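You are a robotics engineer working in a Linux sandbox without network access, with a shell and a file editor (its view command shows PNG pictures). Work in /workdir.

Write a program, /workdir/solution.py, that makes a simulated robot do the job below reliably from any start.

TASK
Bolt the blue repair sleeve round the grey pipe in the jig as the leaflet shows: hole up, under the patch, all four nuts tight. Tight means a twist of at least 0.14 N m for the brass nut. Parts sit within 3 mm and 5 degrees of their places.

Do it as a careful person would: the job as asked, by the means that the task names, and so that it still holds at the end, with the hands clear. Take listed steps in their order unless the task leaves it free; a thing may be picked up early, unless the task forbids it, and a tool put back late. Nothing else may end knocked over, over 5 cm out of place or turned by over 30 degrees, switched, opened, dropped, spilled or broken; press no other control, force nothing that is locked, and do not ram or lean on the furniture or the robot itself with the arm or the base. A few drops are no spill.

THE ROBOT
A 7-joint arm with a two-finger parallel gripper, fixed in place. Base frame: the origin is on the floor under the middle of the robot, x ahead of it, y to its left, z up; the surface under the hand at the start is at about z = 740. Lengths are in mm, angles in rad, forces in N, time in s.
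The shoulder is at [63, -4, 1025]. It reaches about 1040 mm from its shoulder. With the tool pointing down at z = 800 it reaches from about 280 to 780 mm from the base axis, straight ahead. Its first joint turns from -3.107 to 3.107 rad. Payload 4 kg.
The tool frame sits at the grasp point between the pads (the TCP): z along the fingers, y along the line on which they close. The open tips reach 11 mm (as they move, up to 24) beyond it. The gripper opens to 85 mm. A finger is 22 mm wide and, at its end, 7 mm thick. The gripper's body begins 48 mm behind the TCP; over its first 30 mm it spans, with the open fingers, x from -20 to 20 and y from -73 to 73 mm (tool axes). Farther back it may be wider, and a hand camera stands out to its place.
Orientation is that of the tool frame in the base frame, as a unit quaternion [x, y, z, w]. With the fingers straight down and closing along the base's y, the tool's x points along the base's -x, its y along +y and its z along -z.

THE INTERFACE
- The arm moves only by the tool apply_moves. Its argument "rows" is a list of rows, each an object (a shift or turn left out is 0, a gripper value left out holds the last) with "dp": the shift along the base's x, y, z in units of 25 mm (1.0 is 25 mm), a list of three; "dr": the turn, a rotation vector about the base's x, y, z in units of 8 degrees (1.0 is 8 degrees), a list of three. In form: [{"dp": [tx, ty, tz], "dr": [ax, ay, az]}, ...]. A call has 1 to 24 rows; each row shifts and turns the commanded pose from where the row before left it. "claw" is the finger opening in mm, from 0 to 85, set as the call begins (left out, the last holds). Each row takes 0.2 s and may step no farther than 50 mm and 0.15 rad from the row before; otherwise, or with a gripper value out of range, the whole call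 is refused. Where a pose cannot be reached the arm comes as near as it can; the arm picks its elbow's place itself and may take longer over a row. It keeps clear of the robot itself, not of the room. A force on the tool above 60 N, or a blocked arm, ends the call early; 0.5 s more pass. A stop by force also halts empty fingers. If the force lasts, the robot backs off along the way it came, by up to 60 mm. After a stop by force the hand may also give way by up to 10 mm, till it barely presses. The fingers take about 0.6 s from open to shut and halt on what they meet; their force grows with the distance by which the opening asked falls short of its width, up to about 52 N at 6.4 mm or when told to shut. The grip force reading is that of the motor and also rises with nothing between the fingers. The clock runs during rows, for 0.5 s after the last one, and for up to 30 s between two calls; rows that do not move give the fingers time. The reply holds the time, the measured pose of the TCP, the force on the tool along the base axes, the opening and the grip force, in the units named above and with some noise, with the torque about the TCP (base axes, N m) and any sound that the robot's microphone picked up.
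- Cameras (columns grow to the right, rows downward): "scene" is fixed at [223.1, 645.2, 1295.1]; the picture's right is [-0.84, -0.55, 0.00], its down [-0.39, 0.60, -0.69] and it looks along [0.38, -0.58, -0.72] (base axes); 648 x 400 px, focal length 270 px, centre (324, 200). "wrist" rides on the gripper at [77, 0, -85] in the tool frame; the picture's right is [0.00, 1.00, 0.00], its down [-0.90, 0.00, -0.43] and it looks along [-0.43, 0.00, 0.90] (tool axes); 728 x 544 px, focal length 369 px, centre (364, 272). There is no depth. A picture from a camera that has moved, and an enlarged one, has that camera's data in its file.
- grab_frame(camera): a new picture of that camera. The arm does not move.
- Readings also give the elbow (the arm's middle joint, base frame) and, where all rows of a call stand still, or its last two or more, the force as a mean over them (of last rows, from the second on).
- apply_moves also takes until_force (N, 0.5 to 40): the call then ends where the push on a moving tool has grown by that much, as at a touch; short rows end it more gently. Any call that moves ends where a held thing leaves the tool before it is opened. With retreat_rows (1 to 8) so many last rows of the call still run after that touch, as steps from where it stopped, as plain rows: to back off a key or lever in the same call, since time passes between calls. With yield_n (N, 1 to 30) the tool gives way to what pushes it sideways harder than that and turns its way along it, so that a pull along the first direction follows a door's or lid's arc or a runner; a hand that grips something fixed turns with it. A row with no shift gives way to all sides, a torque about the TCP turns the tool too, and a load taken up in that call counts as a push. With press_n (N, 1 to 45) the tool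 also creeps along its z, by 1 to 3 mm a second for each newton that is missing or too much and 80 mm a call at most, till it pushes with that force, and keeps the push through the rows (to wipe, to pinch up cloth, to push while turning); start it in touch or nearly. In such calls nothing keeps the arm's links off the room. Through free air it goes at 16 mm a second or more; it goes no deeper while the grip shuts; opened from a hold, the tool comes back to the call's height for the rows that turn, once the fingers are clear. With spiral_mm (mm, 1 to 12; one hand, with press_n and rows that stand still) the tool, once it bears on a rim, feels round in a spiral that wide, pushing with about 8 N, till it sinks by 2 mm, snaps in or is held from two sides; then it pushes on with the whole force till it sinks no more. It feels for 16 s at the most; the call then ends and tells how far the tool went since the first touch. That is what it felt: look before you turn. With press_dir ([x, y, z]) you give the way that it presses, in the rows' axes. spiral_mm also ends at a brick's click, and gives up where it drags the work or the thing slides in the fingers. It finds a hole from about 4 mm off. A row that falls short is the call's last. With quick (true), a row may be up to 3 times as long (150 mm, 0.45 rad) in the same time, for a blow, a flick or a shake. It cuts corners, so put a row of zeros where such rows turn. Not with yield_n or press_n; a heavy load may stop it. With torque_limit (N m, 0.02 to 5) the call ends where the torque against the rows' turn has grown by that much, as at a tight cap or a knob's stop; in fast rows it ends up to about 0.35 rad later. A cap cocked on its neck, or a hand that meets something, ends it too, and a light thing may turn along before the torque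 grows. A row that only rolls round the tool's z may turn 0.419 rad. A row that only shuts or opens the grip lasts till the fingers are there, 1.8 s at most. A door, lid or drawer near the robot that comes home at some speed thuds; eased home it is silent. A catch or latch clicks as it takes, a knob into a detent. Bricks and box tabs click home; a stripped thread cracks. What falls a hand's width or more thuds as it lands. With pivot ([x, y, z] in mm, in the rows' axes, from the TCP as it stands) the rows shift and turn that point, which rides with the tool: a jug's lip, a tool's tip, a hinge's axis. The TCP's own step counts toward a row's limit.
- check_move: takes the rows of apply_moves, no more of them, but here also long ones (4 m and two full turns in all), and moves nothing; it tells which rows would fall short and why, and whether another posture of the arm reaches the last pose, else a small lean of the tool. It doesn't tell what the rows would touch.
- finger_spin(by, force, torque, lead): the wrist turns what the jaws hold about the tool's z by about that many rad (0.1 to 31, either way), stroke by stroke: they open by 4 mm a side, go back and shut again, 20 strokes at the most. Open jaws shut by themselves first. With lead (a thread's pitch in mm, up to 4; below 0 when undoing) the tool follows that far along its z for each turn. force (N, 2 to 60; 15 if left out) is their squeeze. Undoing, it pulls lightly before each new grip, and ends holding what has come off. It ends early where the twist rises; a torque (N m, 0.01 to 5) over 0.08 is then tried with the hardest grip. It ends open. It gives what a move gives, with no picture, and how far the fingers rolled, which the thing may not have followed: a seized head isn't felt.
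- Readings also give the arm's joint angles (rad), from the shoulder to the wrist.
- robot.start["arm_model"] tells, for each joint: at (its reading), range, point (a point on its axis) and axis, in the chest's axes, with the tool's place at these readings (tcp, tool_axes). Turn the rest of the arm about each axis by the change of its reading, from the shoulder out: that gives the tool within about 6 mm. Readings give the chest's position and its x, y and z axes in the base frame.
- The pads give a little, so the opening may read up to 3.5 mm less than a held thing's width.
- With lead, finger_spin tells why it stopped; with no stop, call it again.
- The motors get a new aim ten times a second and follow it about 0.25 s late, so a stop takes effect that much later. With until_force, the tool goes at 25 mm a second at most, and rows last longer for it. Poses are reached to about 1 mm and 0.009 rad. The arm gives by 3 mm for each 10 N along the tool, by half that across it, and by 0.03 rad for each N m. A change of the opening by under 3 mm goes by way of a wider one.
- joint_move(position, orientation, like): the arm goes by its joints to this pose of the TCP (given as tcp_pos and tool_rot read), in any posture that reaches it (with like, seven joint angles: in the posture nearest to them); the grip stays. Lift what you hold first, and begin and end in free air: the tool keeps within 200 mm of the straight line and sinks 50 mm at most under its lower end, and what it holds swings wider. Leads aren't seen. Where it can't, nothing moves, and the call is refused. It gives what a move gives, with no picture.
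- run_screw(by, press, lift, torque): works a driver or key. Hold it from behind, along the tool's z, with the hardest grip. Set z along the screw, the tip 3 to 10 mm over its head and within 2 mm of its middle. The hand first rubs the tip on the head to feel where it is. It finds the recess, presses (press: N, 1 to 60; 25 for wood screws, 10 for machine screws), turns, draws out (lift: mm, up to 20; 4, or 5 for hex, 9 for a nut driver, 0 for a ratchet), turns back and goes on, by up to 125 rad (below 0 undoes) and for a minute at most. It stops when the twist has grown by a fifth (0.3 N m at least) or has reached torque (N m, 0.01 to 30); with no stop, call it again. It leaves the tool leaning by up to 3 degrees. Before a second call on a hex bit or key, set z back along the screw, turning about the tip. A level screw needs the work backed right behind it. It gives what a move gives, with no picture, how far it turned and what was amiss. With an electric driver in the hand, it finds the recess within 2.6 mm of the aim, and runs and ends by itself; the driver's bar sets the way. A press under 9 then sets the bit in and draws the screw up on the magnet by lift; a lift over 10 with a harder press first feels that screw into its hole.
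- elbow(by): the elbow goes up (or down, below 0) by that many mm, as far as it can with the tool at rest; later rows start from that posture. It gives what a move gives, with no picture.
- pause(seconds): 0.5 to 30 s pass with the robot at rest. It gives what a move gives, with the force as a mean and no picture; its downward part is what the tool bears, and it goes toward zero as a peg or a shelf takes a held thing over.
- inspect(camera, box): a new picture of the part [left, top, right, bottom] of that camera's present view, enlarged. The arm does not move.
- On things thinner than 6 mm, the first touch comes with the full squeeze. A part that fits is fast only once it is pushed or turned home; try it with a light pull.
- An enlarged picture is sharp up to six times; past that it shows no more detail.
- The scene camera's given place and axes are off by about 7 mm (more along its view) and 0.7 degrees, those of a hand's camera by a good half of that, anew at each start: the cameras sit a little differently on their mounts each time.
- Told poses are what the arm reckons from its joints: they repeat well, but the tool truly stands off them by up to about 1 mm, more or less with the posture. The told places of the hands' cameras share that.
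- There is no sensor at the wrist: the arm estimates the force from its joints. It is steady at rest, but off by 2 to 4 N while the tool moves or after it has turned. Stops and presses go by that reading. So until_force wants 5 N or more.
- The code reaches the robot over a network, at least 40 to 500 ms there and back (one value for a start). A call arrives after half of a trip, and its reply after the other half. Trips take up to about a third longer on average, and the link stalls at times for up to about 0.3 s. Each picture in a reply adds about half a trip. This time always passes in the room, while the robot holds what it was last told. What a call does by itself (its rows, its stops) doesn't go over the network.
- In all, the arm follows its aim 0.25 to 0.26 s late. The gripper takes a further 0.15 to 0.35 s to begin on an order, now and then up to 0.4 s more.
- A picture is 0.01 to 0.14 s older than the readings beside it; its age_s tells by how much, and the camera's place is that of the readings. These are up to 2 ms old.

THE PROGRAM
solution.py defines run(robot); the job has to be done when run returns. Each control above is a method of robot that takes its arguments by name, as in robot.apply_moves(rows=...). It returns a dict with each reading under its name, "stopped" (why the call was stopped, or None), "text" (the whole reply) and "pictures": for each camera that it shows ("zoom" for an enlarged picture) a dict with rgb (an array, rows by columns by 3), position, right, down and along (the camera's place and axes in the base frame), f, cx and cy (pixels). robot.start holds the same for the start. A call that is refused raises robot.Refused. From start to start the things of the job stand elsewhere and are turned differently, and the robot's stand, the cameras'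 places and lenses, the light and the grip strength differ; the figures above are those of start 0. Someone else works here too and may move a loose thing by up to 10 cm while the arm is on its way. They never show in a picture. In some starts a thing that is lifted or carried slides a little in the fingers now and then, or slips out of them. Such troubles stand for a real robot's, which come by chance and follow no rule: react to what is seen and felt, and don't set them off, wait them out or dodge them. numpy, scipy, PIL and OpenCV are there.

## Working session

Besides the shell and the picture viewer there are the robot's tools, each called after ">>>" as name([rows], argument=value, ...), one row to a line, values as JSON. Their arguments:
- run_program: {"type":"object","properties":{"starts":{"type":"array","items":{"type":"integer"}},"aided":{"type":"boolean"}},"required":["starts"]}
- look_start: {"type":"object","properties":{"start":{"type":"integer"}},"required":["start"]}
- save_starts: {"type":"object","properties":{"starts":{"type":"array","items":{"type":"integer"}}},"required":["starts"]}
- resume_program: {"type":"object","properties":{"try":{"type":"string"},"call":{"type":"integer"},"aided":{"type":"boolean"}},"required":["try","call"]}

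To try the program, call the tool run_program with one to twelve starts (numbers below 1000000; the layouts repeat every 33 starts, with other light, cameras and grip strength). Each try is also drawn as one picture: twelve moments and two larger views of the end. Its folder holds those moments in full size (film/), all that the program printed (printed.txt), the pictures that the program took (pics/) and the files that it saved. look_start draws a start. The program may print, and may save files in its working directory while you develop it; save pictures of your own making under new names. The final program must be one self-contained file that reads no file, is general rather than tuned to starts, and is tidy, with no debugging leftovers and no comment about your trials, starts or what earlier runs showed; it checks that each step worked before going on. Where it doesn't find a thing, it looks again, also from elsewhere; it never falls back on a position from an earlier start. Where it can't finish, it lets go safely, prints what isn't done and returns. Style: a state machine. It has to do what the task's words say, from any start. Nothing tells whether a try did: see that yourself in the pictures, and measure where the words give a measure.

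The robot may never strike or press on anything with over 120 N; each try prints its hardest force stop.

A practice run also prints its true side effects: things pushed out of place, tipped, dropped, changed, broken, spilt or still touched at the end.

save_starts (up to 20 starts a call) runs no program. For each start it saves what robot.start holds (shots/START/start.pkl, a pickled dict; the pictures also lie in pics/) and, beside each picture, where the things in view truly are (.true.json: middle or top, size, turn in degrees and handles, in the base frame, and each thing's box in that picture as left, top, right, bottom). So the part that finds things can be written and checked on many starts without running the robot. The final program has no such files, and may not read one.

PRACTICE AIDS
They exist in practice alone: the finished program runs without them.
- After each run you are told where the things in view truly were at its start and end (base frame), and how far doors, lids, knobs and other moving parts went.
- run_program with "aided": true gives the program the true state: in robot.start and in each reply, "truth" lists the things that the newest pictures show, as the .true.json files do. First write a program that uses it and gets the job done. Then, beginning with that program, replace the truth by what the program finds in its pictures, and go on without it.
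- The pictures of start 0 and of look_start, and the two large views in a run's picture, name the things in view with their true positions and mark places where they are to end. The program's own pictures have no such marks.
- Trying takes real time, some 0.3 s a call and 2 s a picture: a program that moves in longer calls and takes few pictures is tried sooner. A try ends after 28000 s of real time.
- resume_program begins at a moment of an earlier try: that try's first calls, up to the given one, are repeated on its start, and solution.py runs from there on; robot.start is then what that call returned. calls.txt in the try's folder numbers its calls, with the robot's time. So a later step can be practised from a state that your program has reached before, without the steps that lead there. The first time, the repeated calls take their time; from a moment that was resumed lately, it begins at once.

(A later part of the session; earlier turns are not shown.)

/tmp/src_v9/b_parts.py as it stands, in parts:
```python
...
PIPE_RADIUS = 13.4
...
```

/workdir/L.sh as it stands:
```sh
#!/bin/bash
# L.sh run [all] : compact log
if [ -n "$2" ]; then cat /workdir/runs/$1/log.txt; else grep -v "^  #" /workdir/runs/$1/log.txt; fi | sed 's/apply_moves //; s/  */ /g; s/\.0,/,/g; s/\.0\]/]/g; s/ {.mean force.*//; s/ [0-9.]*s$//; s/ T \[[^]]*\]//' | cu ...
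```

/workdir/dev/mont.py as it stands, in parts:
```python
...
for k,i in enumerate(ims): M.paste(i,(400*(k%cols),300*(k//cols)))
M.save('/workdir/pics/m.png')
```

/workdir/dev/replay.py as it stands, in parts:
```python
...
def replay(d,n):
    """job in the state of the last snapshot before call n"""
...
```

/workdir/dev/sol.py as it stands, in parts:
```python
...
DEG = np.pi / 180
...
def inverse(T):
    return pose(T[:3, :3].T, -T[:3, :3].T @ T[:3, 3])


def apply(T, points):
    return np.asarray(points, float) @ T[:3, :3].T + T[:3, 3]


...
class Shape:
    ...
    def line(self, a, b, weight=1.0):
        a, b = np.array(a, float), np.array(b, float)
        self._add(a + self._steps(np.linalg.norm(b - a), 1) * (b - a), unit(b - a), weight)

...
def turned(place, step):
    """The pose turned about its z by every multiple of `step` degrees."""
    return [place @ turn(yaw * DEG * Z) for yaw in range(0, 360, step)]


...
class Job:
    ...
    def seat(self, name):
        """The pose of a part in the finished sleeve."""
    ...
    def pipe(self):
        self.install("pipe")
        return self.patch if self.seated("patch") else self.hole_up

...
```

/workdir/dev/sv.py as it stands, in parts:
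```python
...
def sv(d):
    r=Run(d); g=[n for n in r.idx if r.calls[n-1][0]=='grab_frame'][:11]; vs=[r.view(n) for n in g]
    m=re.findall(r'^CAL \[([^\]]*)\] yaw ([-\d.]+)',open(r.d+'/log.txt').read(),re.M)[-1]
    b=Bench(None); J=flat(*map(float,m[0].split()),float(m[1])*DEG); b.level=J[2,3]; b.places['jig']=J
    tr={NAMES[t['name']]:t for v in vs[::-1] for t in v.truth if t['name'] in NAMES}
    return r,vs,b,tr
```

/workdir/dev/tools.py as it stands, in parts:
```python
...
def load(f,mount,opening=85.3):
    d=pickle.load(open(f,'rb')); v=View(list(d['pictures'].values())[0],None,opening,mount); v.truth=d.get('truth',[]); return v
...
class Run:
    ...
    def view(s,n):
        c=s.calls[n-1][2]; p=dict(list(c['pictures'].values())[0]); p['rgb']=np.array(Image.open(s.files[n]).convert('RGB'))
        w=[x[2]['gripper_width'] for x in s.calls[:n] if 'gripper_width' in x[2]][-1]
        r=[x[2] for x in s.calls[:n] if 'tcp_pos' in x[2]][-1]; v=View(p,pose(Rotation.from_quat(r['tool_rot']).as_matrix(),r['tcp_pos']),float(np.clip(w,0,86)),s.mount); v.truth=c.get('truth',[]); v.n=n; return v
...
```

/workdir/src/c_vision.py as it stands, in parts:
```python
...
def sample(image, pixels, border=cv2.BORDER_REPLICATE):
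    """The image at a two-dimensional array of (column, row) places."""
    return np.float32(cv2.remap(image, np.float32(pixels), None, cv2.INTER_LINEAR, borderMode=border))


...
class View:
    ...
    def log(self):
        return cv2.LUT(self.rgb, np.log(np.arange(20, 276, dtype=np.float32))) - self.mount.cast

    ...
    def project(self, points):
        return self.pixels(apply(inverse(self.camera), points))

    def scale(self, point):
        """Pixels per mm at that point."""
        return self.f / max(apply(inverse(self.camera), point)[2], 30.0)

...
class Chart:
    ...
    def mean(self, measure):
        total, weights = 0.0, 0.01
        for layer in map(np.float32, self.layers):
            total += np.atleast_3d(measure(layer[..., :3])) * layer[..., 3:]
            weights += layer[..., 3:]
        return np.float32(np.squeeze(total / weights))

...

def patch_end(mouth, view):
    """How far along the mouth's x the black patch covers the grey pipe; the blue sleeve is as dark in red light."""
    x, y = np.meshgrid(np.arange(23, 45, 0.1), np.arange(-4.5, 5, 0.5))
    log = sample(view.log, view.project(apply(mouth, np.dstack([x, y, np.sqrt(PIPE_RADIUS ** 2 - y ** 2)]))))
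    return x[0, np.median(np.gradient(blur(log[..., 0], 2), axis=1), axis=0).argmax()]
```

```bash
cd /workdir; cat src/f_bench.py; cat dev/tools.py dev/replay.py dev/s18.py
```

```text
# ---------------------------------------------------------------- what is where

FAINT, LIKELY, SURE, CLEAR = 0.1, 0.25, 0.42, 0.55
WORKSPACE = [(340, -40), (820, 720)]


def sure(name):
    """The score at which a thing is taken to be there; the grey pipe hardly stands out from the bench."""
    return SURE - 0.06 * (name == "pipe")


class Bench:
    """Knows where things are, by looking at them, and takes the hand past them."""

    def __init__(self, arm):
        self.arm = arm
        self.level = 740.0
        self.places = {}
        self.first_places = {}
        self.missing = {}
        self.pegged = {}
        self.vain_searches = 0
        self.chart = None
        self.held = None
        self.in_hand = None

    def others(self, *names):
        return [(shape_of(name), place) for name, place in self.places.items() if name not in (*names, self.held)]

    def around(self, name, place=None):
        """The bench and the other things, or those of them that are near enough to a place to hide some of it."""
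        things = self.others(name, "backdrop")
        return [(BENCH, shift(z=self.level))] + [it for it in things if place is None or distance(place, it[1]) < 220]

    def note(self, name, place):
        """Notes a thing's place; what is on the pegs goes with them, and the backdrop stays behind every thing."""
        self.places[name] = upright(name, place)
        self.missing.pop(name, None)
        if name == "peg board":
            self.places.update({piece: place @ on_board for piece, on_board in self.pegged.items()})
        while "backdrop" in self.places and self.gap(name, "backdrop", 4) < 4:
            backdrop, along = self.places["backdrop"], wrap(yaw_of(place) - np.pi / 2, np.pi)
            if name == "pipe" and abs(along) < 15 * DEG:
                backdrop = about(place[:3, 3], (along - yaw_of(backdrop)) * Z) @ backdrop
            self.places["backdrop"] = backdrop @ shift(1)

    def gap(self, name, other, limit):
        return clearance(*([(shape_of(it), self.places[it])] for it in (name, other)), limit)

    def doubt(self, name, *whereabouts):
        """Forgets where a thing is; it will be sought at its last place, or at and between the given ones."""
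        if name in self.places:
            last = self.places.pop(name)
            self.missing[name] = whereabouts or [last]

    def travel(self, target, opening=None):
        """Takes the hand to the target: high when it is empty, slowly and not far up when it carries a part."""
        def clear(tool):
            load = [(shape_of(self.held), tool @ self.in_hand)] if self.held else []
            hand = hand_at(tool, max(opening or 0, self.arm.opening))
            return lowest(load) > self.level + 28 and clearance(hand + load, self.others(), 14) >= 14

        for height in range(60 if self.held else 150, 300, 10):
            way = self.arm.sweep(target, self.level + height, 26 if self.held else 38)
            if all(map(clear, way)):
                break
        steps = int(distance(way[-1], target) / (12 if self.held else 25)) + 1
        way += [raised(target, height) for height in np.linspace(way[-1][2, 3] - target[2, 3], 0, steps + 1)[1:]]
        self.arm.fly(map(self.arm.within_reach, way), **({} if opening is None else {"claw": float(opening)}))

    def home(self):
        """Goes up, and then by the joints to the usual posture, over the near corner of the bench."""
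        arm = self.arm
        start = arm.viewpoint(np.array([490, 60, self.level]), 70 * DEG, 380)
        arm.follow([raised(arm.aim, max(start[2, 3] - arm.aim[2, 3], 0))])
        arm.call("joint_move", position=start[:3, 3].tolist(), like=[0.1, 0.5, 0, 1.4, 0, 1.3, 1.2],
                 orientation=Rotation.from_matrix(start[:3, :3]).as_quat().tolist())

    def view(self, spot, roll, away, points=None):
        self.travel(self.arm.viewpoint(np.array(spot, float), roll * DEG, away), FULLY_OPEN)
        return self.arm.look(points)

    def sides(self):
        """Three rolls of the hand for looks from all round, the nearest first; others after each vain search."""
        return np.array([120, 0, -120]) * (1 if self.arm.roll() > 0 else -1) + wrap(35 * self.vain_searches, 105)

    def look_round(self, points):
        away = np.clip(1.1 * np.ptp(points, axis=0).max(), 250, 380)
        return [self.view((points.min(0) + points.max(0)) / 2, roll, away, points) for roll in self.sides()]

    def scan(self, roll):
        """Pictures of all the bench within reach, out along its near side and back along its far side."""
        near = [self.view((490, y, self.level), roll, 380) for y in (60, 250, 440, 630)]
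        return near + [self.view((680, y, self.level), roll - 170, 380) for y in (600, 430, 260, 90)]

    def detect(self, name, views, spots=WORKSPACE, margin=0, least=LIKELY):
        """The poses, best first, at which the views show the thing within the margin of the box round the spots."""
        detector = detect_large if name in FACES else detect_fallen
        found = detector(kind_of(name), views, self.level, spots, margin, self.around(name))
        poses = []
        for score, place in sorted(found, key=score_of, reverse=True):
            beyond = np.abs(place[:2, 3] - np.clip(place[:2, 3], *WORKSPACE)).max()
            if score > least and beyond < 60 and all(distance(place, other) > 6 for other in poses):
                poses.append(place)
        return poses

    def survey(self, roll):
        """Finds the jig, calibrates the camera on it, and notes what else the pictures show."""
        self.places, self.pegged = {}, {}
        views = self.scan(roll)
        self.arm.register(views)
        self.arm.mount.balance(views)
        views += self.settle_jig(views)
        for name in ("peg board", "wrench", "pipe rest"):
            for place in self.detect(name, views)[:1]:
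                self.note(name, place)
        for name in ("lower shell", "upper shell", "pipe", "patch"):
            any(self.examine(name, place) for place in self.detect(name, views)[:3])
        self.find("pipe")
        self.read_pegs(views)
        jig = self.places["jig"]
        back = max(apply(place, shape.wire)[:, 0].max() for shape, place in self.others("wrench"))
        self.places["backdrop"] = shift(max(jig[0, 3] + 120, back + 15), jig[1, 3], self.level)
        self.first_places = {name: place for name, place in self.places.items() if name in PARTS}
        self.chart = Chart(views, self.level, [place[:3, 3] for _, place in self.others("backdrop")], 60)

    def settle_jig(self, views):
        """Notes the jig and the bench's level; gives the close views that this took."""
        for jig in self.detect("jig", views, least=FAINT)[:1]:
            jig = calibrate(jig, best_views(SHAPES["jig"], jig, views, 4))
            pocket, close = apply(jig, list(product((-37, 37), (-29, 29), [14]))), []
            for roll in self.sides():
                close += [self.view(jig[:3, 3] + 15 * Z, roll, 235), self.arm.look(pocket)]
            jig = calibrate(jig, close)
            if agreement(SHAPES["jig"], [jig], close)[0] > LIKELY:
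                self.level, self.places["jig"] = jig[2, 3], jig
                return close[::2]
        raise Trouble("the jig is not to be seen")

    def read_pegs(self, views):
        """Notes which row of pegs bears the washers, and which the nuts."""
        board = self.find("peg board")
        near = best_views(SHAPES["peg board"], board, views, 4)

        def row(names, side):
            return {name: flat(x, 20 * side, PEG_SHOULDER + standing(name), np.pi / 2) for name, x in zip(names, PEGS)}

        def washers_in(side):
            return sum(agreement(SHAPES["washer"], [board @ peg], near)[0] for peg in row(WASHERS, side).values())

        side = max(SIDES, key=washers_in)
        self.pegged = {**row(WASHERS, side), **row(NUTS, -side)}
        self.note("peg board", board)

    def close_up(self, name, place):
        return self.arm.look(apply(place, shape_of(name).wire))

    def confirm(self, name, guess, spread):
        """Whether a close look from here shows the thing near the guess; if so, its place is noted."""
        views, others = [self.close_up(name, guess)], self.around(name, guess)
        score, place = credit(kind_of(name), recognise(shape_of(name), guess, views, spread, others), views, others)
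        if score > sure(name):
            self.note(name, place)
        return score > sure(name)

    def verify(self, name, guess, spread):
        """Confirms a thing, or else finds out where it is."""
        if not self.confirm(name, guess, spread):
            self.doubt(name)
            self.find(name)

    def hidden(self, name, place):
        """Whether other things would hide much of a thing at that place from here."""
        eye = (self.arm.tool @ self.arm.mount.pose)[:3, 3]
        return np.mean(sight(eye, apply(place, shape_of(name).wire), self.around(name, place)) < 1) > 0.4

    def examine(self, name, guess, looks=3):
        """Confirms a thing with close looks from three sides, which also tell its height and how it lies.

        If the pictures cut some of it off, it is looked at anew.
        """
        kind, shape, others = kind_of(name), shape_of(name), self.around(name, guess)
        views = self.look_round(apply(guess, shape.wire))
        across, up = (7, 9) if name in PARTS else (7, 0.2) if name in FACES else (4, 4)
        found = [credit(kind, locate(shape, guess, views, others, across, up), views, others)]
        if score_of(found[0]) < CLEAR and kind == "pipe":
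            found.append(detect_pipe(kind, guess, views, others))
        elif score_of(found[0]) < CLEAR and kind in STANCES:
            found += detect_fallen(kind, views, self.level, [guess[:3, 3]], 15, others)
            found += [detect_tumbled(kind, guess, views, others)] if name in PARTS else []
            closer = recognise(shape, max(found, key=score_of)[1], views, leeway(shape, 3, 3, 3), others, rounds=8)
            found.append(credit(kind, (closer[0] - 0.03, closer[1]), views, others))
        score, place = max(found, key=score_of)
        if score > sure(name):
            shown = np.mean([view.in_frame(view.project(apply(place, shape.sketch))) for view in views])
            if shown < 0.9 and looks > 1:
                return self.examine(name, place, looks - 1)
            self.note(name, place)
        return score > sure(name)

    def onto_stud(self, goal):
        """A goal on a stud, shifted to where that stud shows from here: the sleeve has play in its pocket."""
        stud = shift(*goal[:2, 3], self.level + PLATE_TOP)
        view = self.arm.look(apply(stud, [STUD_TOP * Z]))
        others = self.around("lower shell", goal) + [(shape_of(self.held), view.hand @ self.in_hand)]
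        spread = np.array([2.5, 2.5, 0, 0, 0, 0])
        score, place = fit(STUD, home_in(STUD, stud, [view], spread, others), [view], spread / 3, others)
        return shift(*(place - stud)[:2, 3]) @ goal if score > SURE else goal

    def find(self, name):
        """The place of a thing; if that is not known, it is sought where it was last, round there, and all over."""
        if name in self.places:
            return self.places[name]
        if name in self.pegged:
            self.doubt("peg board")
            self.find("peg board")
            if distance(self.places[name], self.missing[name][0]) > 3:
                return self.places[name]
            del self.places[name], self.pegged[name]
        for guess in self.guesses(name):
            if self.examine(name, guess):
                return self.places[name]
        self.vain_searches += 1
        raise Stuck(f"the {name} is not to be found")

    def guesses(self, name):
        """Yields ever more far-fetched places for a missing thing, taking new pictures as needed."""
        def search(spots, margin, least):
            corners = [(*spot + s * margin * way, self.level + 10) for spot, s, way in product(spots, SIDES, np.eye(2))]
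            return self.detect(name, self.look_round(np.array(corners)), spots, margin, least)[:3]

        def as_before(place):
            turned = whereabouts and abs(wrap(yaw_of(place) - yaw_of(whereabouts[0]))) > np.pi / 2
            return place @ turn(np.pi * Z) if turned else place

        whereabouts = self.missing.get(name, [])
        spots = [place[:2, 3] for place in whereabouts]
        yield from whereabouts[:1]
        if name in FACES:
            yield from map(as_before, search(spots, 130, FAINT) if spots else [])
            yield from map(as_before, self.detect(name, self.scan(40), least=FAINT)[:3])
        else:
            way = np.linspace(spots[0], spots[-1], 5)
            squares = np.unique(np.clip(way[1] + list(product(range(-260, 261, 130), repeat=2)), *WORKSPACE), axis=0)
            for square in sorted(squares, key=lambda spot: np.linalg.norm(way - spot, axis=1).mean())[:13]:
                yield from search([square], 75, SURE - 0.1)

    def bare_places(self, name):
        """Poses in which a part would lie on bare bench, with room round it and within easy reach."""
        length, width = 2 * shape_of(name).bounds[1][:2] + 30
        points = self.chart.points[..., :2]
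        bare = self.chart.mean(bareness) * (points[..., 0] < self.places["backdrop"][0, 3])
        for part, place in self.first_places.items():
            if part == name or sideways(self.places.get(part, place), place) > 90:
                bare[np.linalg.norm(points - place[:2, 3], axis=2) < 45] = 0.9
        awkward = ramp(np.abs(np.linalg.norm(points - self.arm.shoulder[:2], axis=2) - 520), 70, 270)

        def merit(yaw):
            return self.chart.under(bare, length, width, yaw) - awkward / 2

        peaks = self.chart.peaks(merit, np.arange(0, 180, 15) * DEG, 40, (25, 25, 50 * DEG))
        places = [raised(peak, standing(name)) for peak in peaks]
        return [place for place in places if clearance([(shape_of(name), place)], self.others(name), 6) >= 6]
import sys,pickle,glob,time,json
sys.path.insert(0,'/workdir/dev')
from sol import *
np.set_printoptions(precision=2,suppress=True,linewidth=160)
NAMES={'studded lower shell':'lower shell','arched upper shell':'upper shell','rubber patch':'patch','holed grey pipe':'pipe','peg board':'peg board','pipe rest':'pipe rest','wrench block':'wrench','sleeve leaflet':'leaflet'}
def load(f,mount,opening=85.3):
    d=pickle.load(open(f,'rb')); v=View(list(d['pictures'].values())[0],None,opening,mount); v.truth=d.get('truth',[]); return v
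def draw(v,items,others=(),label=None,col=(255,0,0)):
    im=np.ascontiguousarray(np.clip(v.rgb,0,255).astype(np.uint8))
    for sh,T in items:
        if T is None: continue
        for p in visible_edges(v,sh,inverse(v.camera)@T,others)[1]:
            cv2.circle(im,tuple(np.round(p*16).astype(int).tolist()),10,col,-1,cv2.LINE_AA,4)
    if label: cv2.putText(im,label,(4,16),0,.55,(255,0,255),2)
    return im
def sheet(ims,cols,out,sc=1):
    ims=[cv2.resize(i,(int(728*sc),int(544*sc)),interpolation=cv2.INTER_AREA) for i in ims]
    while len(ims)%cols: ims.append(ims[0]*0)
    cv2.imwrite(out,np.vstack([np.hstack(ims[i:i+cols]) for i in range(0,len(ims),cols)])[...,::-1])
import os
from PIL import Image
class Run:
    """recorded run: views by my call index"""
    def __init__(s,d):
        s.d=d if d.startswith('/') else '/workdir/runs/'+d
        s.start,s.calls=pickle.load(open(s.d+'/calls.pkl','rb'))[:2]; s.mount=Mount()
        fs=sorted([f for f in glob.glob(s.d+'/pics/*.png') if not os.path.basename(f).startswith('000_')],key=lambda f:int(os.path.basename(f).split('_')[0]))
        s.idx=[i+1 for i,c in enumerate(s.calls) if c[2].get('pictures')]
        s.files=dict(zip(s.idx,fs[-len(s.idx):]))
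        if os.path.exists(s.d+'/state.pkl'):
            s.state=pickle.load(open(s.d+'/state.pkl','rb')); s.mount.pose=s.state['mount']; s.mount.told=s.state.get('told',NOMINAL_MOUNT); s.mount.cast=s.state['cast'] if 'cast' in s.state else s.mount.cast
    def view(s,n):
        c=s.calls[n-1][2]; p=dict(list(c['pictures'].values())[0]); p['rgb']=np.array(Image.open(s.files[n]).convert('RGB'))
        w=[x[2]['gripper_width'] for x in s.calls[:n] if 'gripper_width' in x[2]][-1]
        r=[x[2] for x in s.calls[:n] if 'tcp_pos' in x[2]][-1]; v=View(p,pose(Rotation.from_quat(r['tool_rot']).as_matrix(),r['tcp_pos']),float(np.clip(w,0,86)),s.mount); v.truth=c.get('truth',[]); v.n=n; return v
SHAPES['stud']=STUD
from tools import *
class R: Refused=KeyError
def replay(d,n):
    """job in the state of the last snapshot before call n"""
    r=Run(d); rb=R(); rb.start=pickle.load(open('/workdir/shots/0/start.pkl','rb')); rb.start.update({k:v for k,v in r.start.items() if k in('arm_model','chest position')}); job=Job(rb); b=job.bench
    tag,k,bs,ar,job.untried=[x for x in r.state['notes'] if x[1]<n][-1]
    b.__dict__.update(bs); job.arm.aim=ar['aim']; job.arm.mount=r.mount
    job.arm.reading=[c[2] for c in r.calls[:k] if 'joint angles' in c[2]][-1]
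    for ns,name,T,sc in r.state['fits']:
        if k<ns[-1]<=n and sc>.42 and name!='stud': b.note(name,T)
    b.chart=Chart.__new__(Chart); b.chart.__dict__=pickle.load(open(r.d+'/chart.pkl','rb'))
    return r,job,b

SCEN='''
DROPS={};FALSE={};OFFC={}
OFF=[0.0]
_seat=Job.seat
Job.seat=lambda s,n: _seat(s,n)@shift(OFF[0]) if n=='patch' else _seat(s,n)
_pa=Job.patch
def patch(s):
    rng=np.random.default_rng(int(abs(s.arm.robot.start['pictures']['scene']['position'][0])*10)); OFF[0]=float(rng.choice([-1,1])*rng.uniform(1.5,6)); log('INJECT patch off',OFF[0]); return _pa(s)
Job.patch=patch
def washers(s):
    for n in WASHERS+NUTS: SKIP.add(n)
    s.untried.clear(); return s.true_up
Job.washers=washers
_im=Job.into_mouth
def into_mouth(s,mouth):
    o=_im(s,mouth); tr={t['name']:t for t in s.arm.robot.truth}; Jy=round((mouth[1,3]-30)/50)*50+30
    log('MOUTH',int(np.sign(mouth[1,0])),np.round(o,1),'truth',[(n[-5:],float((tr[n]['centre'][1]-Jy)*np.sign(mouth[1,0])),tr[n]['tilt']) for n in ('rubber patch','holed grey pipe','arched upper shell') if n in tr],'#%d'%s.arm.robot.n); return o
Job.into_mouth=into_mouth
_tuck=Hand.tuck
def tuck(s,mouth): log('TUCK'); _tuck(s,mouth); s.arm.look(); log('TUCKED',[(t['name'][-5:],t['centre'],t['tilt']) for t in s.arm.robot.truth if t['name'] in('rubber patch','holed grey pipe','arched upper shell')])
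Hand.tuck=tuck
'''
```

```bash
cd /workdir; ls runs | tail -30; for s in 95 60 341 191 224 88 56; do echo == $s; grep -h -E "MOUTH|TUCKED|SEAM|Not done|bolted" runs/022_start$s/printed.txt | cut -c1-170 | head -14; done
```

```text
019_start309
019_start311
020_start21
020_start22
020_start23
020_start24
020_start25
020_start26
020_start27
020_start28
020_start29
020_start30
021_start125
021_start158
021_start54
021_start55
021_start58
021_start59
021_start61
021_start62
021_start63
021_start92
022_start191
022_start224
022_start337
022_start341
022_start56
022_start60
022_start88
022_start95
== 95
Not done: the last checks
== 60
Not done: the last checks
== 341
Not done: the last checks
== 191
Not done: the last checks
== 224
Not done: the last checks
== 88
Not done: the last checks
== 56
Not done: the last checks
```

```bash
cd /workdir; ls runs/022_start95 | head; cat K.sh; for s in 95 60 341 191 224 88 56; do echo == $s; grep -h -E "MOUTH|TUCKED|SEAM|INJECT" runs/022_start$s/log*.txt | cut -c1-150 | head -12; done
```

```text
calls.pkl
calls.txt
chart.pkl
film
film.png
log.txt
pics
printed.txt
solution.py
state.pkl
#!/bin/bash
# K.sh run from to : very compact log between two patterns
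/workdir/L.sh $1 | sed -n "/$2/,/$3/p" | grep -v "^PLAN.*NONE\|^=====\|^STUD\|TEXT\|HOLD-FAIL.*\[\]" | sed 's/ off \[[^]]*\]//; s/ moved \[[^]]*\] \[[^]]*\]//; s/ hold \[[^]]*\]//; s/ goal.*//; s/ yaw [-0-9.]*//; s/washer /w/; s/nut /n/; s/\([0-9][0-9]\)\.[0-9]\b/\1/g; s/ z \[ *-*0\. *-*0\. -1\.\]//; s/truth/T/; s/tilt /t/g; s/True/+/; s/False/-/' | uniq | cut -c1-130
== 95
INJECT patch off -1.7772799835584299
SEAM 1.0 truth [705.0, 278.0, 772.0] -90 tilt 2 d=38.8 #152
MOUTH 1 [ 4.9 -1.6] truth [('patch', -3.0, 2), (' pipe', -2.0, 2), ('shell', 0.0, 0)] #155
MOUTH -1 [3.5 2.2] truth [('patch', 3.0, 2), (' pipe', 2.0, 2), ('shell', -0.0, 0)] #159
TUCKED [(' pipe', [705.0, 282.0, 772.0], 2), ('patch', [705.0, 281.0, 780.0], 2), ('shell', [706.0, 278.0, 782.0], 0)]
SEAM 1.5 truth [705.0, 282.0, 772.0] -90 tilt 2 d=39.2 #181
SEAM -2.0 truth [705.0, 279.0, 772.0] -90 tilt 2 d=39.1 #195
MOUTH 1 [3.6 2.3] truth [('patch', -2.0, 3), (' pipe', -1.0, 2), ('shell', -1.0, 0)] #198
MOUTH -1 [3.1 1.2] truth [('patch', 2.0, 3), (' pipe', 1.0, 2), ('shell', 1.0, 0)] #202
TUCKED [(' pipe', [705.0, 282.0, 772.0], 4), ('patch', [705.0, 281.0, 780.0], 1), ('shell', [706.0, 279.0, 782.0], 0)]
SEAM -5.0 truth [705.0, 282.0, 772.0] -90 tilt 4 d=39.1 #224
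SEAM -2.0 truth [705.0, 280.0, 772.0] -90 tilt 2 d=40.1 #238
== 60
INJECT patch off -3.4611366782581463
SEAM 2.5 truth [655.0, 330.0, 772.0] -90 tilt 2 d=40.7 #146
MOUTH 1 [6.1 0.7] truth [('patch', -3.0, 3), (' pipe', 0.0, 2), ('shell', 1.0, 0)] #149
MOUTH -1 [4.3 0.8] truth [('patch', 3.0, 3), (' pipe', -0.0, 2), ('shell', -1.0, 0)] #153
TUCKED [(' pipe', [655.0, 333.0, 772.0], 5), ('patch', [655.0, 329.0, 780.0], 1), ('shell', [655.0, 330.0, 782.0], 0)]
SEAM 5.0 truth [655.0, 333.0, 772.0] -90 tilt 5 d=41.3 #175
SEAM -2.5 truth [655.0, 330.0, 772.0] -90 tilt 2 d=40.5 #189
MOUTH 1 [5.2 0.8] truth [('patch', -3.0, 1), (' pipe', 0.0, 2), ('shell', 0.0, 0)] #192
MOUTH -1 [4.  0.3] truth [('patch', 3.0, 1), (' pipe', -0.0, 2), ('shell', -0.0, 0)] #196
TUCKED [(' pipe', [655.0, 333.0, 772.0], 2), ('patch', [655.0, 329.0, 780.0], 1), ('shell', [655.0, 330.0, 782.0], 0)]
SEAM -2.5 truth [655.0, 333.0, 772.0] -90 tilt 2 d=41.5 #218
SEAM -1.0 truth [655.0, 330.0, 772.0] -90 tilt 1 d=41.1 #232
== 341
INJECT patch off 1.6525017698958933
SEAM 3.5 truth [555.0, 179.0, 772.0] -90 tilt 1 d=41.9 #198
SEAM -1.5 truth [555.0, 180.0, 772.0] -90 tilt 5 d=42.3 #212
MOUTH 1 [3.3 0.3] truth [('patch', 3.0, 1), (' pipe', 0.0, 5), ('shell', 0.0, 0)] #215
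MOUTH -1 [3.4 0.3] truth [('patch', -3.0, 1), (' pipe', -0.0, 5), ('shell', -0.0, 0)] #219
TUCKED [(' pipe', [555.0, 181.0, 772.0], 7), ('patch', [555.0, 184.0, 780.0], 1), ('shell', [556.0, 182.0, 782.0], 0)]
SEAM None truth [555.0, 181.0, 772.0] -90 tilt 7 d=41.9 #241
SEAM None truth [555.0, 178.0, 772.0] -90 tilt 7 d=41.6 #255
MOUTH 1 [ 7.  -1.9] truth [('patch', 1.0, 0), (' pipe', -2.0, 7), ('shell', 2.0, 0)] #258
MOUTH -1 [-0.1  2.9] truth [('patch', -1.0, 0), (' pipe', 2.0, 7), ('shell', -2.0, 0)] #262
TUCKED [(' pipe', [555.0, 179.0, 772.0], 7), ('patch', [555.0, 181.0, 780.0], 0), ('shell', [555.0, 179.0, 782.0], 0)]
SEAM None truth [555.0, 179.0, 772.0] -90 tilt 7 d=41.7 #284
== 191
INJECT patch off -2.9725656998350347
SEAM 1.5 truth [705.0, 329.0, 772.0] -90 tilt 2 d=39.8 #170
MOUTH 1 [ 1.9 -0.8] truth [('patch', -3.0, 2), (' pipe', -1.0, 2), ('shell', 0.0, 0)] #173
MOUTH -1 [3.5 1.3] truth [('patch', 3.0, 2), (' pipe', 1.0, 2), ('shell', -0.0, 0)] #179
TUCKED [(' pipe', [705.0, 329.0, 772.0], 8), ('patch', [705.0, 328.0, 780.0], 2), ('shell', [705.0, 330.0, 782.0], 0)]
SEAM 6.5 truth [705.0, 329.0, 772.0] -90 tilt 8 d=40.0 #201
SEAM 2.0 truth [705.0, 328.0, 772.0] -90 tilt 2 d=39.6 #215
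MOUTH 1 [ 2.5 -1.8] truth [('patch', -2.0, 2), (' pipe', -2.0, 2), ('shell', 0.0, 0)] #218
MOUTH -1 [3.2 2.2] truth [('patch', 2.0, 2), (' pipe', 2.0, 2), ('shell', -0.0, 0)] #222
TUCKED [(' pipe', [705.0, 329.0, 772.0], 1), ('patch', [705.0, 330.0, 780.0], 2), ('shell', [705.0, 332.0, 782.0], 0)]
SEAM 2.0 truth [705.0, 329.0, 772.0] -90 tilt 1 d=39.6 #244
MOUTH 1 [ 4.  -0.9] truth [('patch', 0.0, 2), (' pipe', -1.0, 1), ('shell', 2.0, 0)] #247
== 224
INJECT patch off 1.5436242558302906
SEAM 4.0 truth [705.0, 330.0, 772.0] -90 tilt 4 d=41.9 #197
SEAM -1.0 truth [705.0, 330.0, 772.0] -90 tilt 0 d=41.9 #211
MOUTH 1 [ 2.5 -0.3] truth [('patch', 2.0, 4), (' pipe', 0.0, 0), ('shell', 0.0, 0)] #214
MOUTH -1 [1.6 0.5] truth [('patch', -2.0, 4), (' pipe', -0.0, 0), ('shell', -0.0, 0)] #218
TUCKED [(' pipe', [705.0, 331.0, 772.0], 7), ('patch', [705.0, 331.0, 780.0], 0), ('shell', [705.0, 329.0, 782.0], 0)]
SEAM 6.5 truth [705.0, 331.0, 772.0] -90 tilt 7 d=42.1 #240
SEAM -0.5 truth [705.0, 329.0, 772.0] -90 tilt 0 d=41.4 #254
MOUTH 1 [ 3.9 -1.1] truth [('patch', -1.0, 3), (' pipe', -1.0, 0), ('shell', -1.0, 0)] #257
MOUTH -1 [3.3 2.1] truth [('patch', 1.0, 3), (' pipe', 1.0, 0), ('shell', 1.0, 0)] #261
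TUCKED [(' pipe', [705.0, 331.0, 772.0], 2), ('patch', [705.0, 331.0, 780.0], 2), ('shell', [705.0, 329.0, 782.0], 0)]
SEAM 2.0 truth [705.0, 331.0, 772.0] -90 tilt 2 d=41.0 #283
== 88
INJECT patch off 3.352594761179177
INJECT patch off 3.352594761179177
SEAM 2.5 truth [605.0, 378.0, 772.0] 90 tilt 2 d=41.0 #185
MOUTH 1 [ 1.6 -2. ] truth [('patch', 4.0, 3), (' pipe', -2.0, 2), ('shell', 0.0, 0)] #188
MOUTH -1 [2.9 2.8] truth [('patch', -4.0, 3), (' pipe', 2.0, 2), ('shell', -0.0, 0)] #192
TUCKED [(' pipe', [605.0, 381.0, 772.0], 5), ('patch', [605.0, 387.0, 780.0], 0), ('shell', [604.0, 382.0, 782.0], 0)]
SEAM 5.0 truth [605.0, 381.0, 772.0] 90 tilt 5 d=41.1 #214
SEAM 2.5 truth [605.0, 379.0, 772.0] 90 tilt 3 d=40.8 #228
MOUTH 1 [ 3.2 -1. ] truth [('patch', 6.0, 3), (' pipe', -1.0, 3), ('shell', 2.0, 0)] #231
MOUTH -1 [0.5 1.2] truth [('patch', -6.0, 3), (' pipe', 1.0, 3), ('shell', -2.0, 0)] #235
TUCKED [(' pipe', [605.0, 381.0, 772.0], 8), ('patch', [604.0, 382.0, 780.0], 0), ('shell', [604.0, 380.0, 782.0], 0)]
SEAM 7.0 truth [605.0, 381.0, 772.0] 90 tilt 8 d=41.9 #257
== 56
INJECT patch off -2.6779479048300834
SEAM -0.5 truth [605.0, 180.0, 772.0] 90 tilt 1 d=41.3 #167
MOUTH 1 [ 4.8 -0.5] truth [('patch', -2.0, 2), (' pipe', 0.0, 1), ('shell', -1.0, 0)] #170
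MOUTH -1 [2.7 1.1] truth [('patch', 2.0, 2), (' pipe', -0.0, 1), ('shell', 1.0, 0)] #176
TUCKED [(' pipe', [605.0, 183.0, 772.0], 1), ('patch', [605.0, 181.0, 780.0], 3), ('shell', [605.0, 179.0, 782.0], 0)]
SEAM 0.0 truth [605.0, 183.0, 772.0] 90 tilt 1 d=41.7 #198
SEAM 1.0 truth [605.0, 180.0, 772.0] 90 tilt 0 d=40.5 #212
MOUTH 1 [5.2 0.4] truth [('patch', -1.0, 3), (' pipe', 0.0, 0), ('shell', -1.0, 0)] #215
MOUTH -1 [2.6 1.4] truth [('patch', 1.0, 3), (' pipe', -0.0, 0), ('shell', 1.0, 0)] #219
TUCKED [(' pipe', [605.0, 182.0, 772.0], 0), ('patch', [605.0, 181.0, 780.0], 3), ('shell', [605.0, 179.0, 782.0], 0)]
SEAM 0.5 truth [605.0, 182.0, 772.0] 90 tilt 0 d=40.8 #241
SEAM 1.0 truth [605.0, 180.0, 772.0] 90 tilt 1 d=41.4 #255
```

```bash
cd /workdir/dev; export OMP_NUM_THREADS=1 OPENBLAS_NUM_THREADS=1; cat > t_mouth.py <<'E'
from replay import *
import re
data=[]
for s in (95,60,341,191,224,88,56):
    d='022_start%d'%s
    for l in open('/workdir/runs/'+d+'/log.txt'):
        if l.startswith('MOUTH'):
            n=int(l.split('#')[1]); side=int(l.split()[1]); tr={k:(a,b) for k,a,b in eval(l[l.index('truth')+6:l.index('#')])}
            r,job,b=replay(d,n)
            mouth=[m for m in turned(job.seat('pipe'),180) if np.sign(m[1,0])==side][0]
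            data.append(dict(s=s,n=n,side=side,tr=tr,mouth=mouth,view=r.view(n),wide=r.view(n-1),places=dict(b.places),level=b.level))
pickle.dump(data,open('/tmp/mouth.pkl','wb'))
print(len(data))
E
timeout 500 python3 t_mouth.py; cat > t_mouth2.py <<'E'
from tools import *
data=pickle.load(open('/tmp/mouth.pkl','rb'))
ims=[]
for d in sorted(data,key=lambda d:d['tr'].get('patch',(9,))[0]):
    v,m=d['view'],d['mouth']
    c=v.project(apply(m,[(29,0,PIPE_RADIUS)]))[0]; sc=v.scale(apply(m,(29,0,13)))
    M=np.float32([[4/sc,0,90-c[0]*4/sc],[0,4/sc,75-c[1]*4/sc]])
    im=cv2.warpAffine(cv2.GaussianBlur(v.rgb,(0,0),1),M,(180,110)); im=(255*(im/255.)**.6).astype(np.uint8)
    cv2.putText(im,'%d #%d p%+d s%+d'%(d['s'],d['n'],d['tr'].get('patch',(9,))[0],d['tr']['shell'][0]),(2,106),0,.4,(255,255,0),1)
    ims.append(im)
while len(ims)%8: ims.append(ims[0]*0)
cv2.imwrite('/workdir/pics/m.png',np.vstack([np.hstack(ims[i:i+8]) for i in range(0,len(ims),8)])[...,::-1])
print(inverse(m)@v.camera)
E
timeout 200 python3 t_mouth2.py; sed -n 1,140p ../src/b_parts.py | grep -n -A22 "def patch_shape\|def upper" | head -70
```

```text
84
[[  0.01  -0.9   -0.43 129.79]
 [ -1.    -0.    -0.01   6.11]
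 [  0.01   0.43  -0.9  160.23]
 [  0.     0.     0.     1.  ]]
66:def upper_shape():
67-    shape = Shape(2.0)
68-    shape.vault(0, 16.5, 21, 30, 0.1, np.pi - 0.1)
69-    shape.outline((0, 0), 0, -30, 30, 21, above=8)
70-    for s in SIDES:
71-        shape.box((-30, 30), (s * 19.4, s * 41.5), (0, 8.1), 0.5)
72-        shape.arc((s * 30, 0, 0.1), 0, 16.5, 0.1, np.pi - 0.1)
73-        shape.arc((s * 30, 0, 0.1), 0, 21, 0.4, np.pi - 0.4)
74-    for stud in STUDS:
75-        shape.rod(stud, 2, 8.1, BOSS_TOP, 9.9, 0.5)
76-        shape.arc((*stud, BOSS_TOP), 2, 9.75, weight=0.7)
77-        shape.arc((*stud, BOSS_TOP), 2, 4.7, weight=1.5)
78-    return shape
79-
80-
81:def patch_shape():
82-    """Its origin lies on the axis of its curve, a little under its long edges."""
83-    shape = Shape(2.0, relief=0.25)
84-    rim = 0.112
85-    shape.vault(0, PIPE_RADIUS, 16.45, 28, rim, np.pi - rim)
86-    shape.outline((0, 0), 0, -28, 28, 16.45, above=2.5)
87-    for s in SIDES:
88-        shape.line((-28, s * 16.35, 1.85), (28, s * 16.35, 1.85))
89-        shape.arc((s * 28, 0, 0), 0, 16.45, rim, np.pi - rim)
90-        shape.arc((s * 28, 0, 0), 0, 13.5, rim, np.pi - rim, 0.4)
91-    return shape
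92-
93-
94-def pipe_shape():
95-    """Its origin is its middle, and its z points up wherever the hole is."""
96-    shape = Shape(2.5)
97-    shape.rod((0, 0), 0, -100, 100, PIPE_RADIUS, 0.6)
98-    for s in SIDES:
99-        shape.arc((s * 100, 0, 0), 0, PIPE_RADIUS, weight=1.5)
100-        shape.arc((s * 100, 0, 0), 0, 10.6)
101-    return shape
102-
103-
```

View /workdir/pics/m.png

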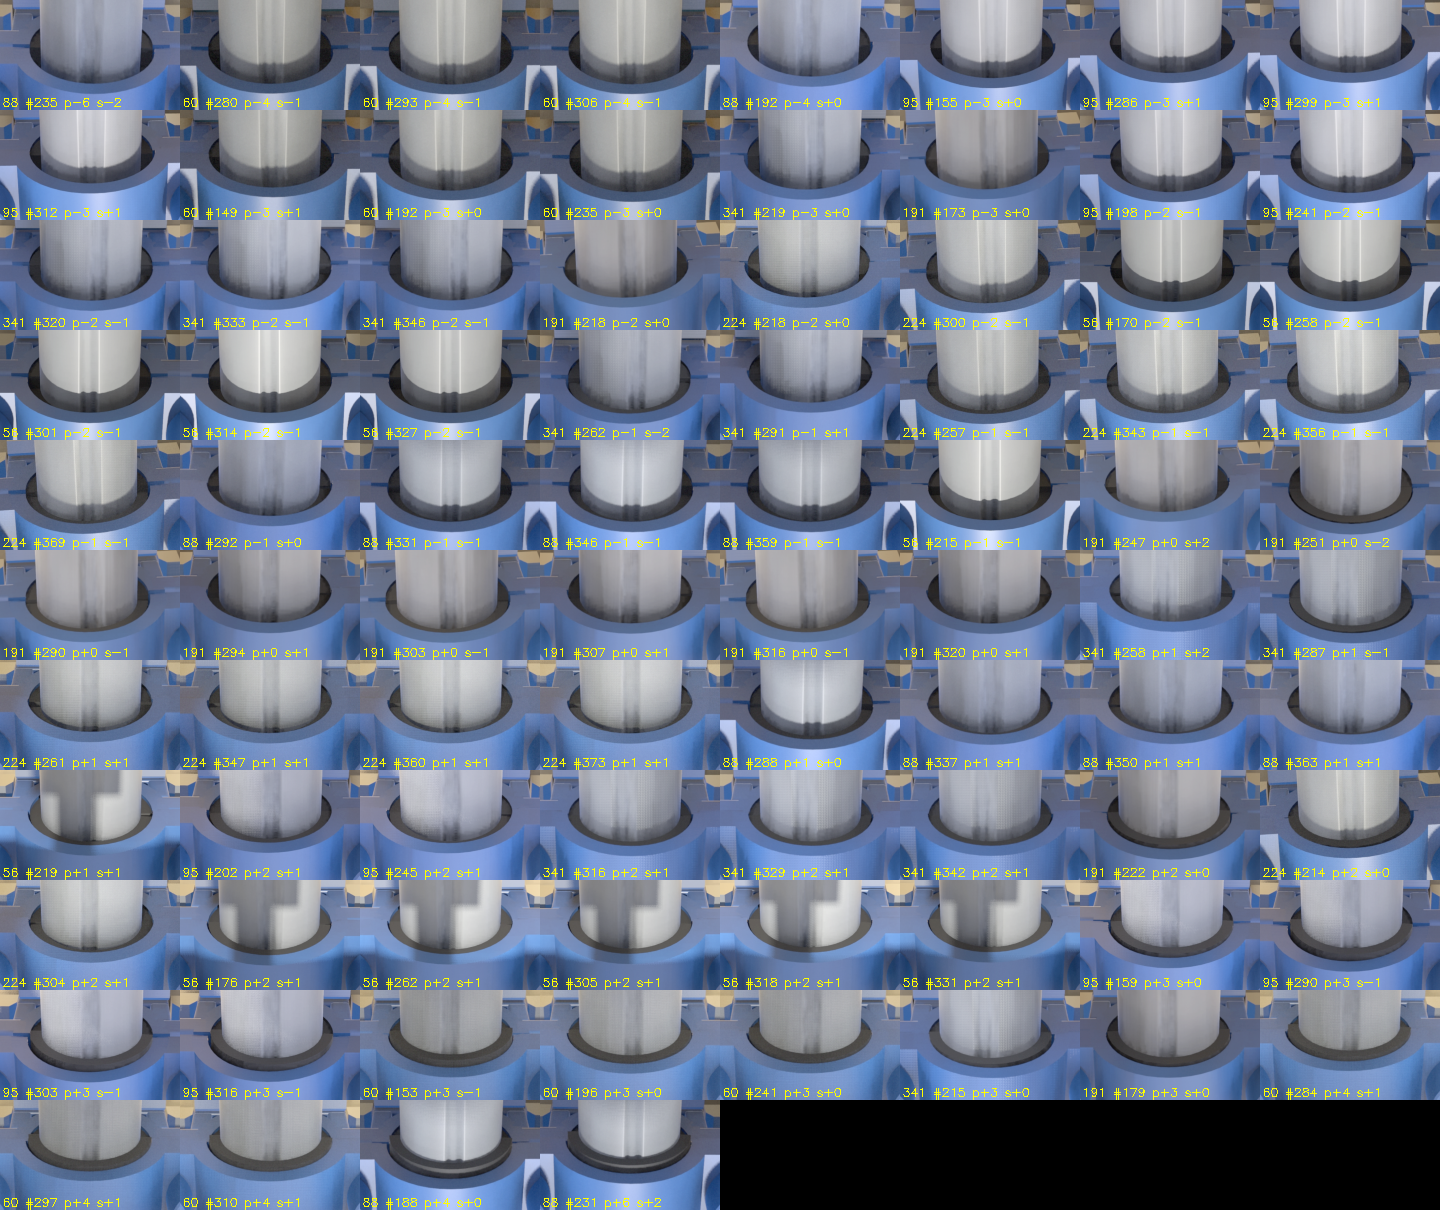

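```bash
cd /workdir/dev; export OMP_NUM_THREADS=1 OPENBLAS_NUM_THREADS=1; cat > t_mouth2.py <<'E'
from tools import *
data=pickle.load(open('/tmp/mouth.pkl','rb'))
ims=[];seen=set()
for d in sorted(data,key=lambda d:d['tr'].get('patch',(9,))[0]):
    key=(d['s'],d['side'],d['tr']['patch'][0],d['tr']['shell'][0])
    if key in seen: continue
    seen.add(key)
    v,m=d['view'],d['mouth']
    xs=np.arange(20,42,.1); rolls=np.arange(-80,80.1,2)*DEG
    x,roll=np.meshgrid(xs,rolls)
    log=sample(v.log,v.project(apply(m,np.dstack([x,PIPE_RADIUS*np.sin(roll),PIPE_RADIUS*np.cos(roll)]))))
    ref=sample(v.log,v.project(apply(m,list(product([29],(-15.3,-15,-14.7,14.7,15,15.3),np.arange(-2,3.1,.5)))))[None])[0]
    im=np.uint8(np.clip((log-3.3)*110,0,255))
    g=np.zeros((90,220,3),np.uint8)
    for sel,col in ((abs(abs(rolls)-55*DEG)<13*DEG,(255,80,80)),(abs(abs(rolls)-28*DEG)<13*DEG,(80,255,80))):
        p=np.mean(log[sel].mean(2),axis=0)
        cv2.polylines(g,[np.int32(np.c_[np.arange(220),89-(p-3.3)*40])],False,col)
    for q in (25,75):
        y=int(89-(np.percentile(ref.mean(1),q)-3.3)*40); cv2.line(g,(0,y),(220,y),(120,120,255))
    px=int((28+d['tr']['patch'][0]-20)*10); cv2.line(g,(px,20),(px,90),(255,255,0))
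    cv2.putText(g,'%d #%d p%+d s%+d'%(d['s'],d['n'],d['tr'].get('patch',(9,))[0],d['tr']['shell'][0]),(2,12),0,.4,(255,255,0),1)
    ims.append(np.vstack([im,g]))
print(len(ims))
while len(ims)%7: ims.append(ims[0]*0)
cv2.imwrite('/workdir/pics/m.png',np.vstack([np.hstack(ims[i:i+7]) for i in range(0,len(ims),7)])[...,::-1])
E
timeout 200 python3 t_mouth2.py
```

```text
46
```

View /workdir/pics/m.png

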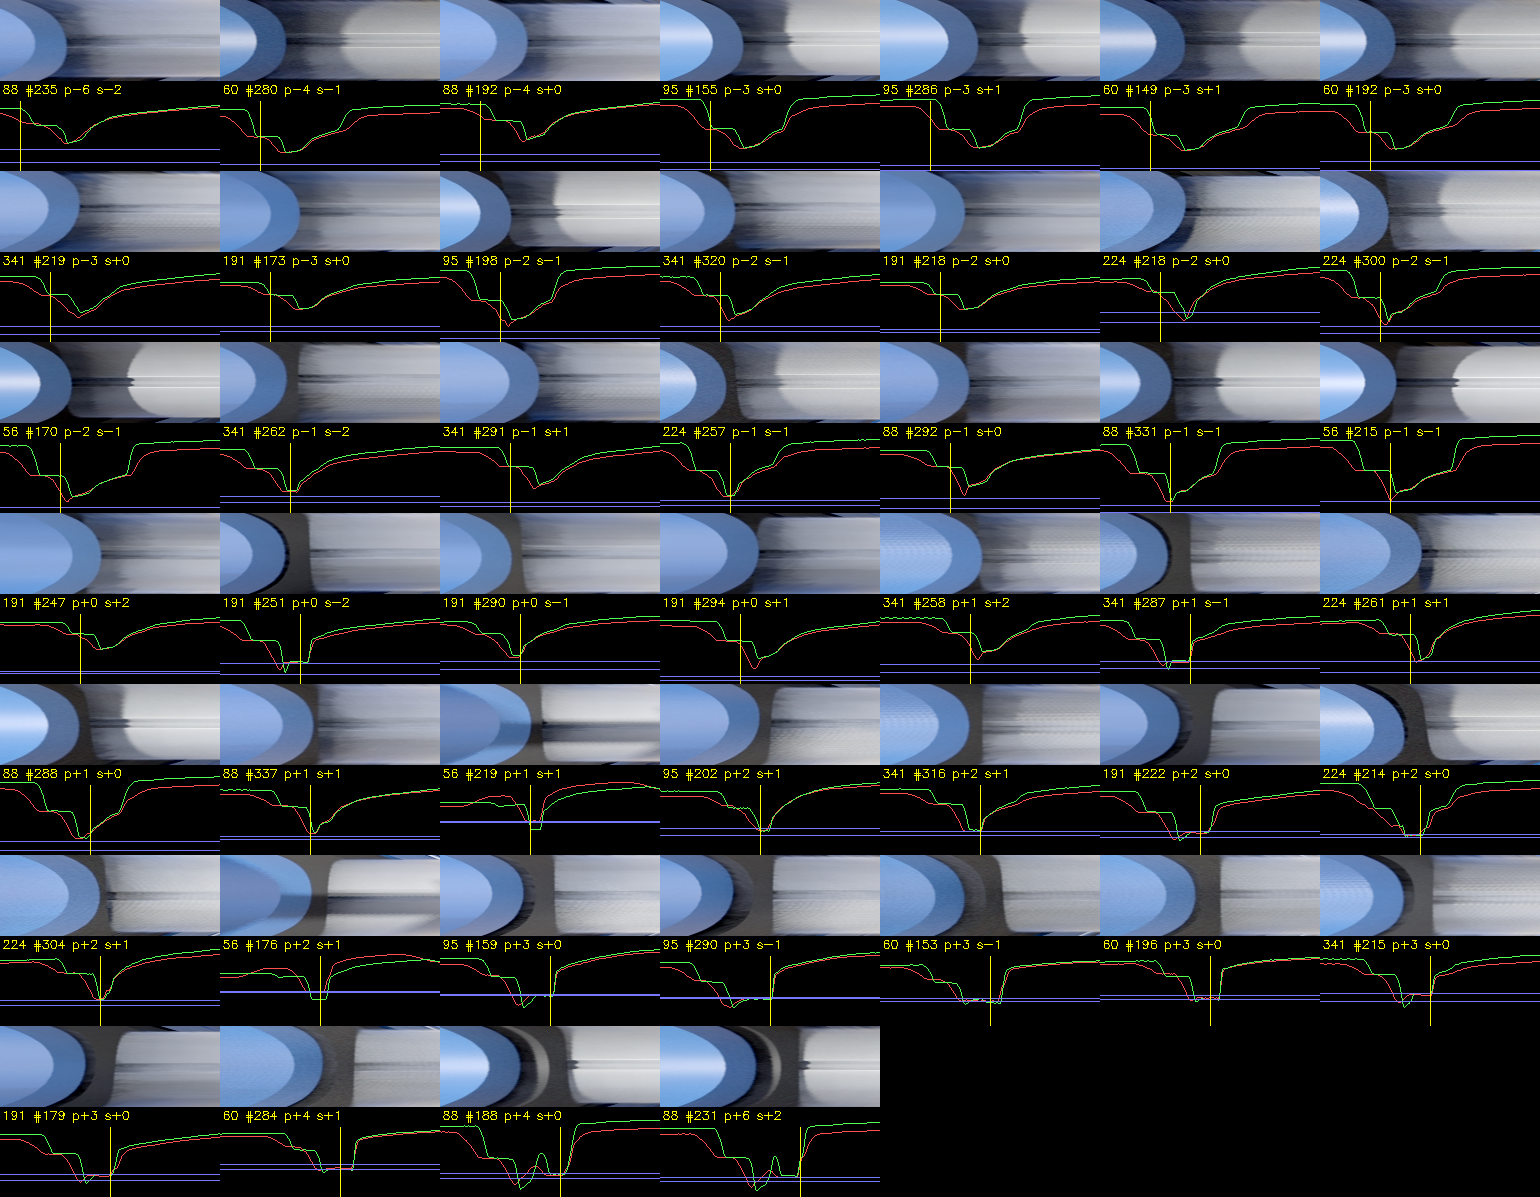

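```bash
cd /workdir/dev; export OMP_NUM_THREADS=1 OPENBLAS_NUM_THREADS=1; python3 - <<'E'
from ed import edit
s=open('/workdir/src/c_vision.py').read()
i=s.index('def patch_end')
s=s[:i]+'''def patch_end(mouth, view):
    """How far along the mouth's x the patch covers the pipe; no shadow is as black as the rubber beside the pipe."""
    def light(xs, rolls, radius):
        points = [[(x, radius * np.sin(roll), radius * np.cos(roll)) for x in xs] for roll in np.r_[-rolls, rolls]]
        return sample(view.log, view.project(apply(mouth, points))).mean(2)

    xs = np.arange(26, 42, 0.1)
    rubber = np.percentile(light([28.5, 29, 29.5], np.arange(78, 98) * DEG, PIPE_RADIUS + 1.5), 75)
    return max(xs[light(xs, np.arange(16, 60) * DEG, PIPE_RADIUS).mean(0) < rubber + 0.18], default=xs[0])
'''
open('/workdir/src/c_vision.py','w').write(s)
E
cd ..; cat src/[a-z]_*.py > dev/sol.py; cd dev; cat > t_mouth3.py <<'E'
from tools import *
data=pickle.load(open('/tmp/mouth.pkl','rb'))
from collections import defaultdict
o=defaultdict(list)
for d in data:
    o[d['tr']['patch'][0]].append('%d:%.1f'%(d['s'],patch_end(d['mouth'],d['view'])-28))
for k in sorted(o): print(k,' '.join(o[k]))
for d in data[::12]: print(d['s'],d['mouth'][:3,3])
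E
python3 t_mouth3.py
```

```text
-6.0 88:-2.0
-4.0 60:-2.0 60:-2.0 60:-2.0 88:-2.0
-3.0 95:-2.0 95:-2.0 95:-2.0 95:-2.0 60:-2.0 60:-2.0 60:-2.0 341:-2.0 191:-2.0
-2.0 95:-2.0 95:-1.0 341:-2.0 341:-2.0 341:-2.0 191:-2.0 224:1.2 224:-1.1 56:-2.0 56:-2.0 56:-2.0 56:-2.0 56:-2.0
-1.0 341:-0.2 341:-2.0 224:-0.5 224:-0.5 224:-0.7 224:-0.6 88:-2.0 88:-0.7 88:-0.8 88:-0.7 56:-2.0
0.0 191:-2.0 191:0.8 191:0.2 191:-2.0 191:0.0 191:-2.0 191:0.1 191:-2.0
1.0 341:-2.0 341:1.0 224:2.9 224:2.6 224:2.6 224:2.5 88:0.9 88:1.7 88:1.8 88:1.8 56:2.2
2.0 95:3.1 95:2.6 341:2.2 341:2.2 341:2.3 191:3.1 224:2.5 224:2.6 56:2.7 56:2.8 56:3.1 56:3.5 56:3.5
3.0 95:3.4 95:3.2 95:2.9 95:3.1 60:4.1 60:3.9 60:4.4 341:3.2 191:3.4
4.0 60:5.3 60:5.3 60:5.1 88:4.7
6.0 88:5.8
95 [706.85 280.81 773.59]
60 [655.14 329.65 772.81]
341 [556.36 178.43 772.78]
191 [703.4  330.44 772.2 ]
224 [705.36 328.99 772.15]
88 [605.   379.19 771.85]
56 [603.88 179.57 772.51]
```

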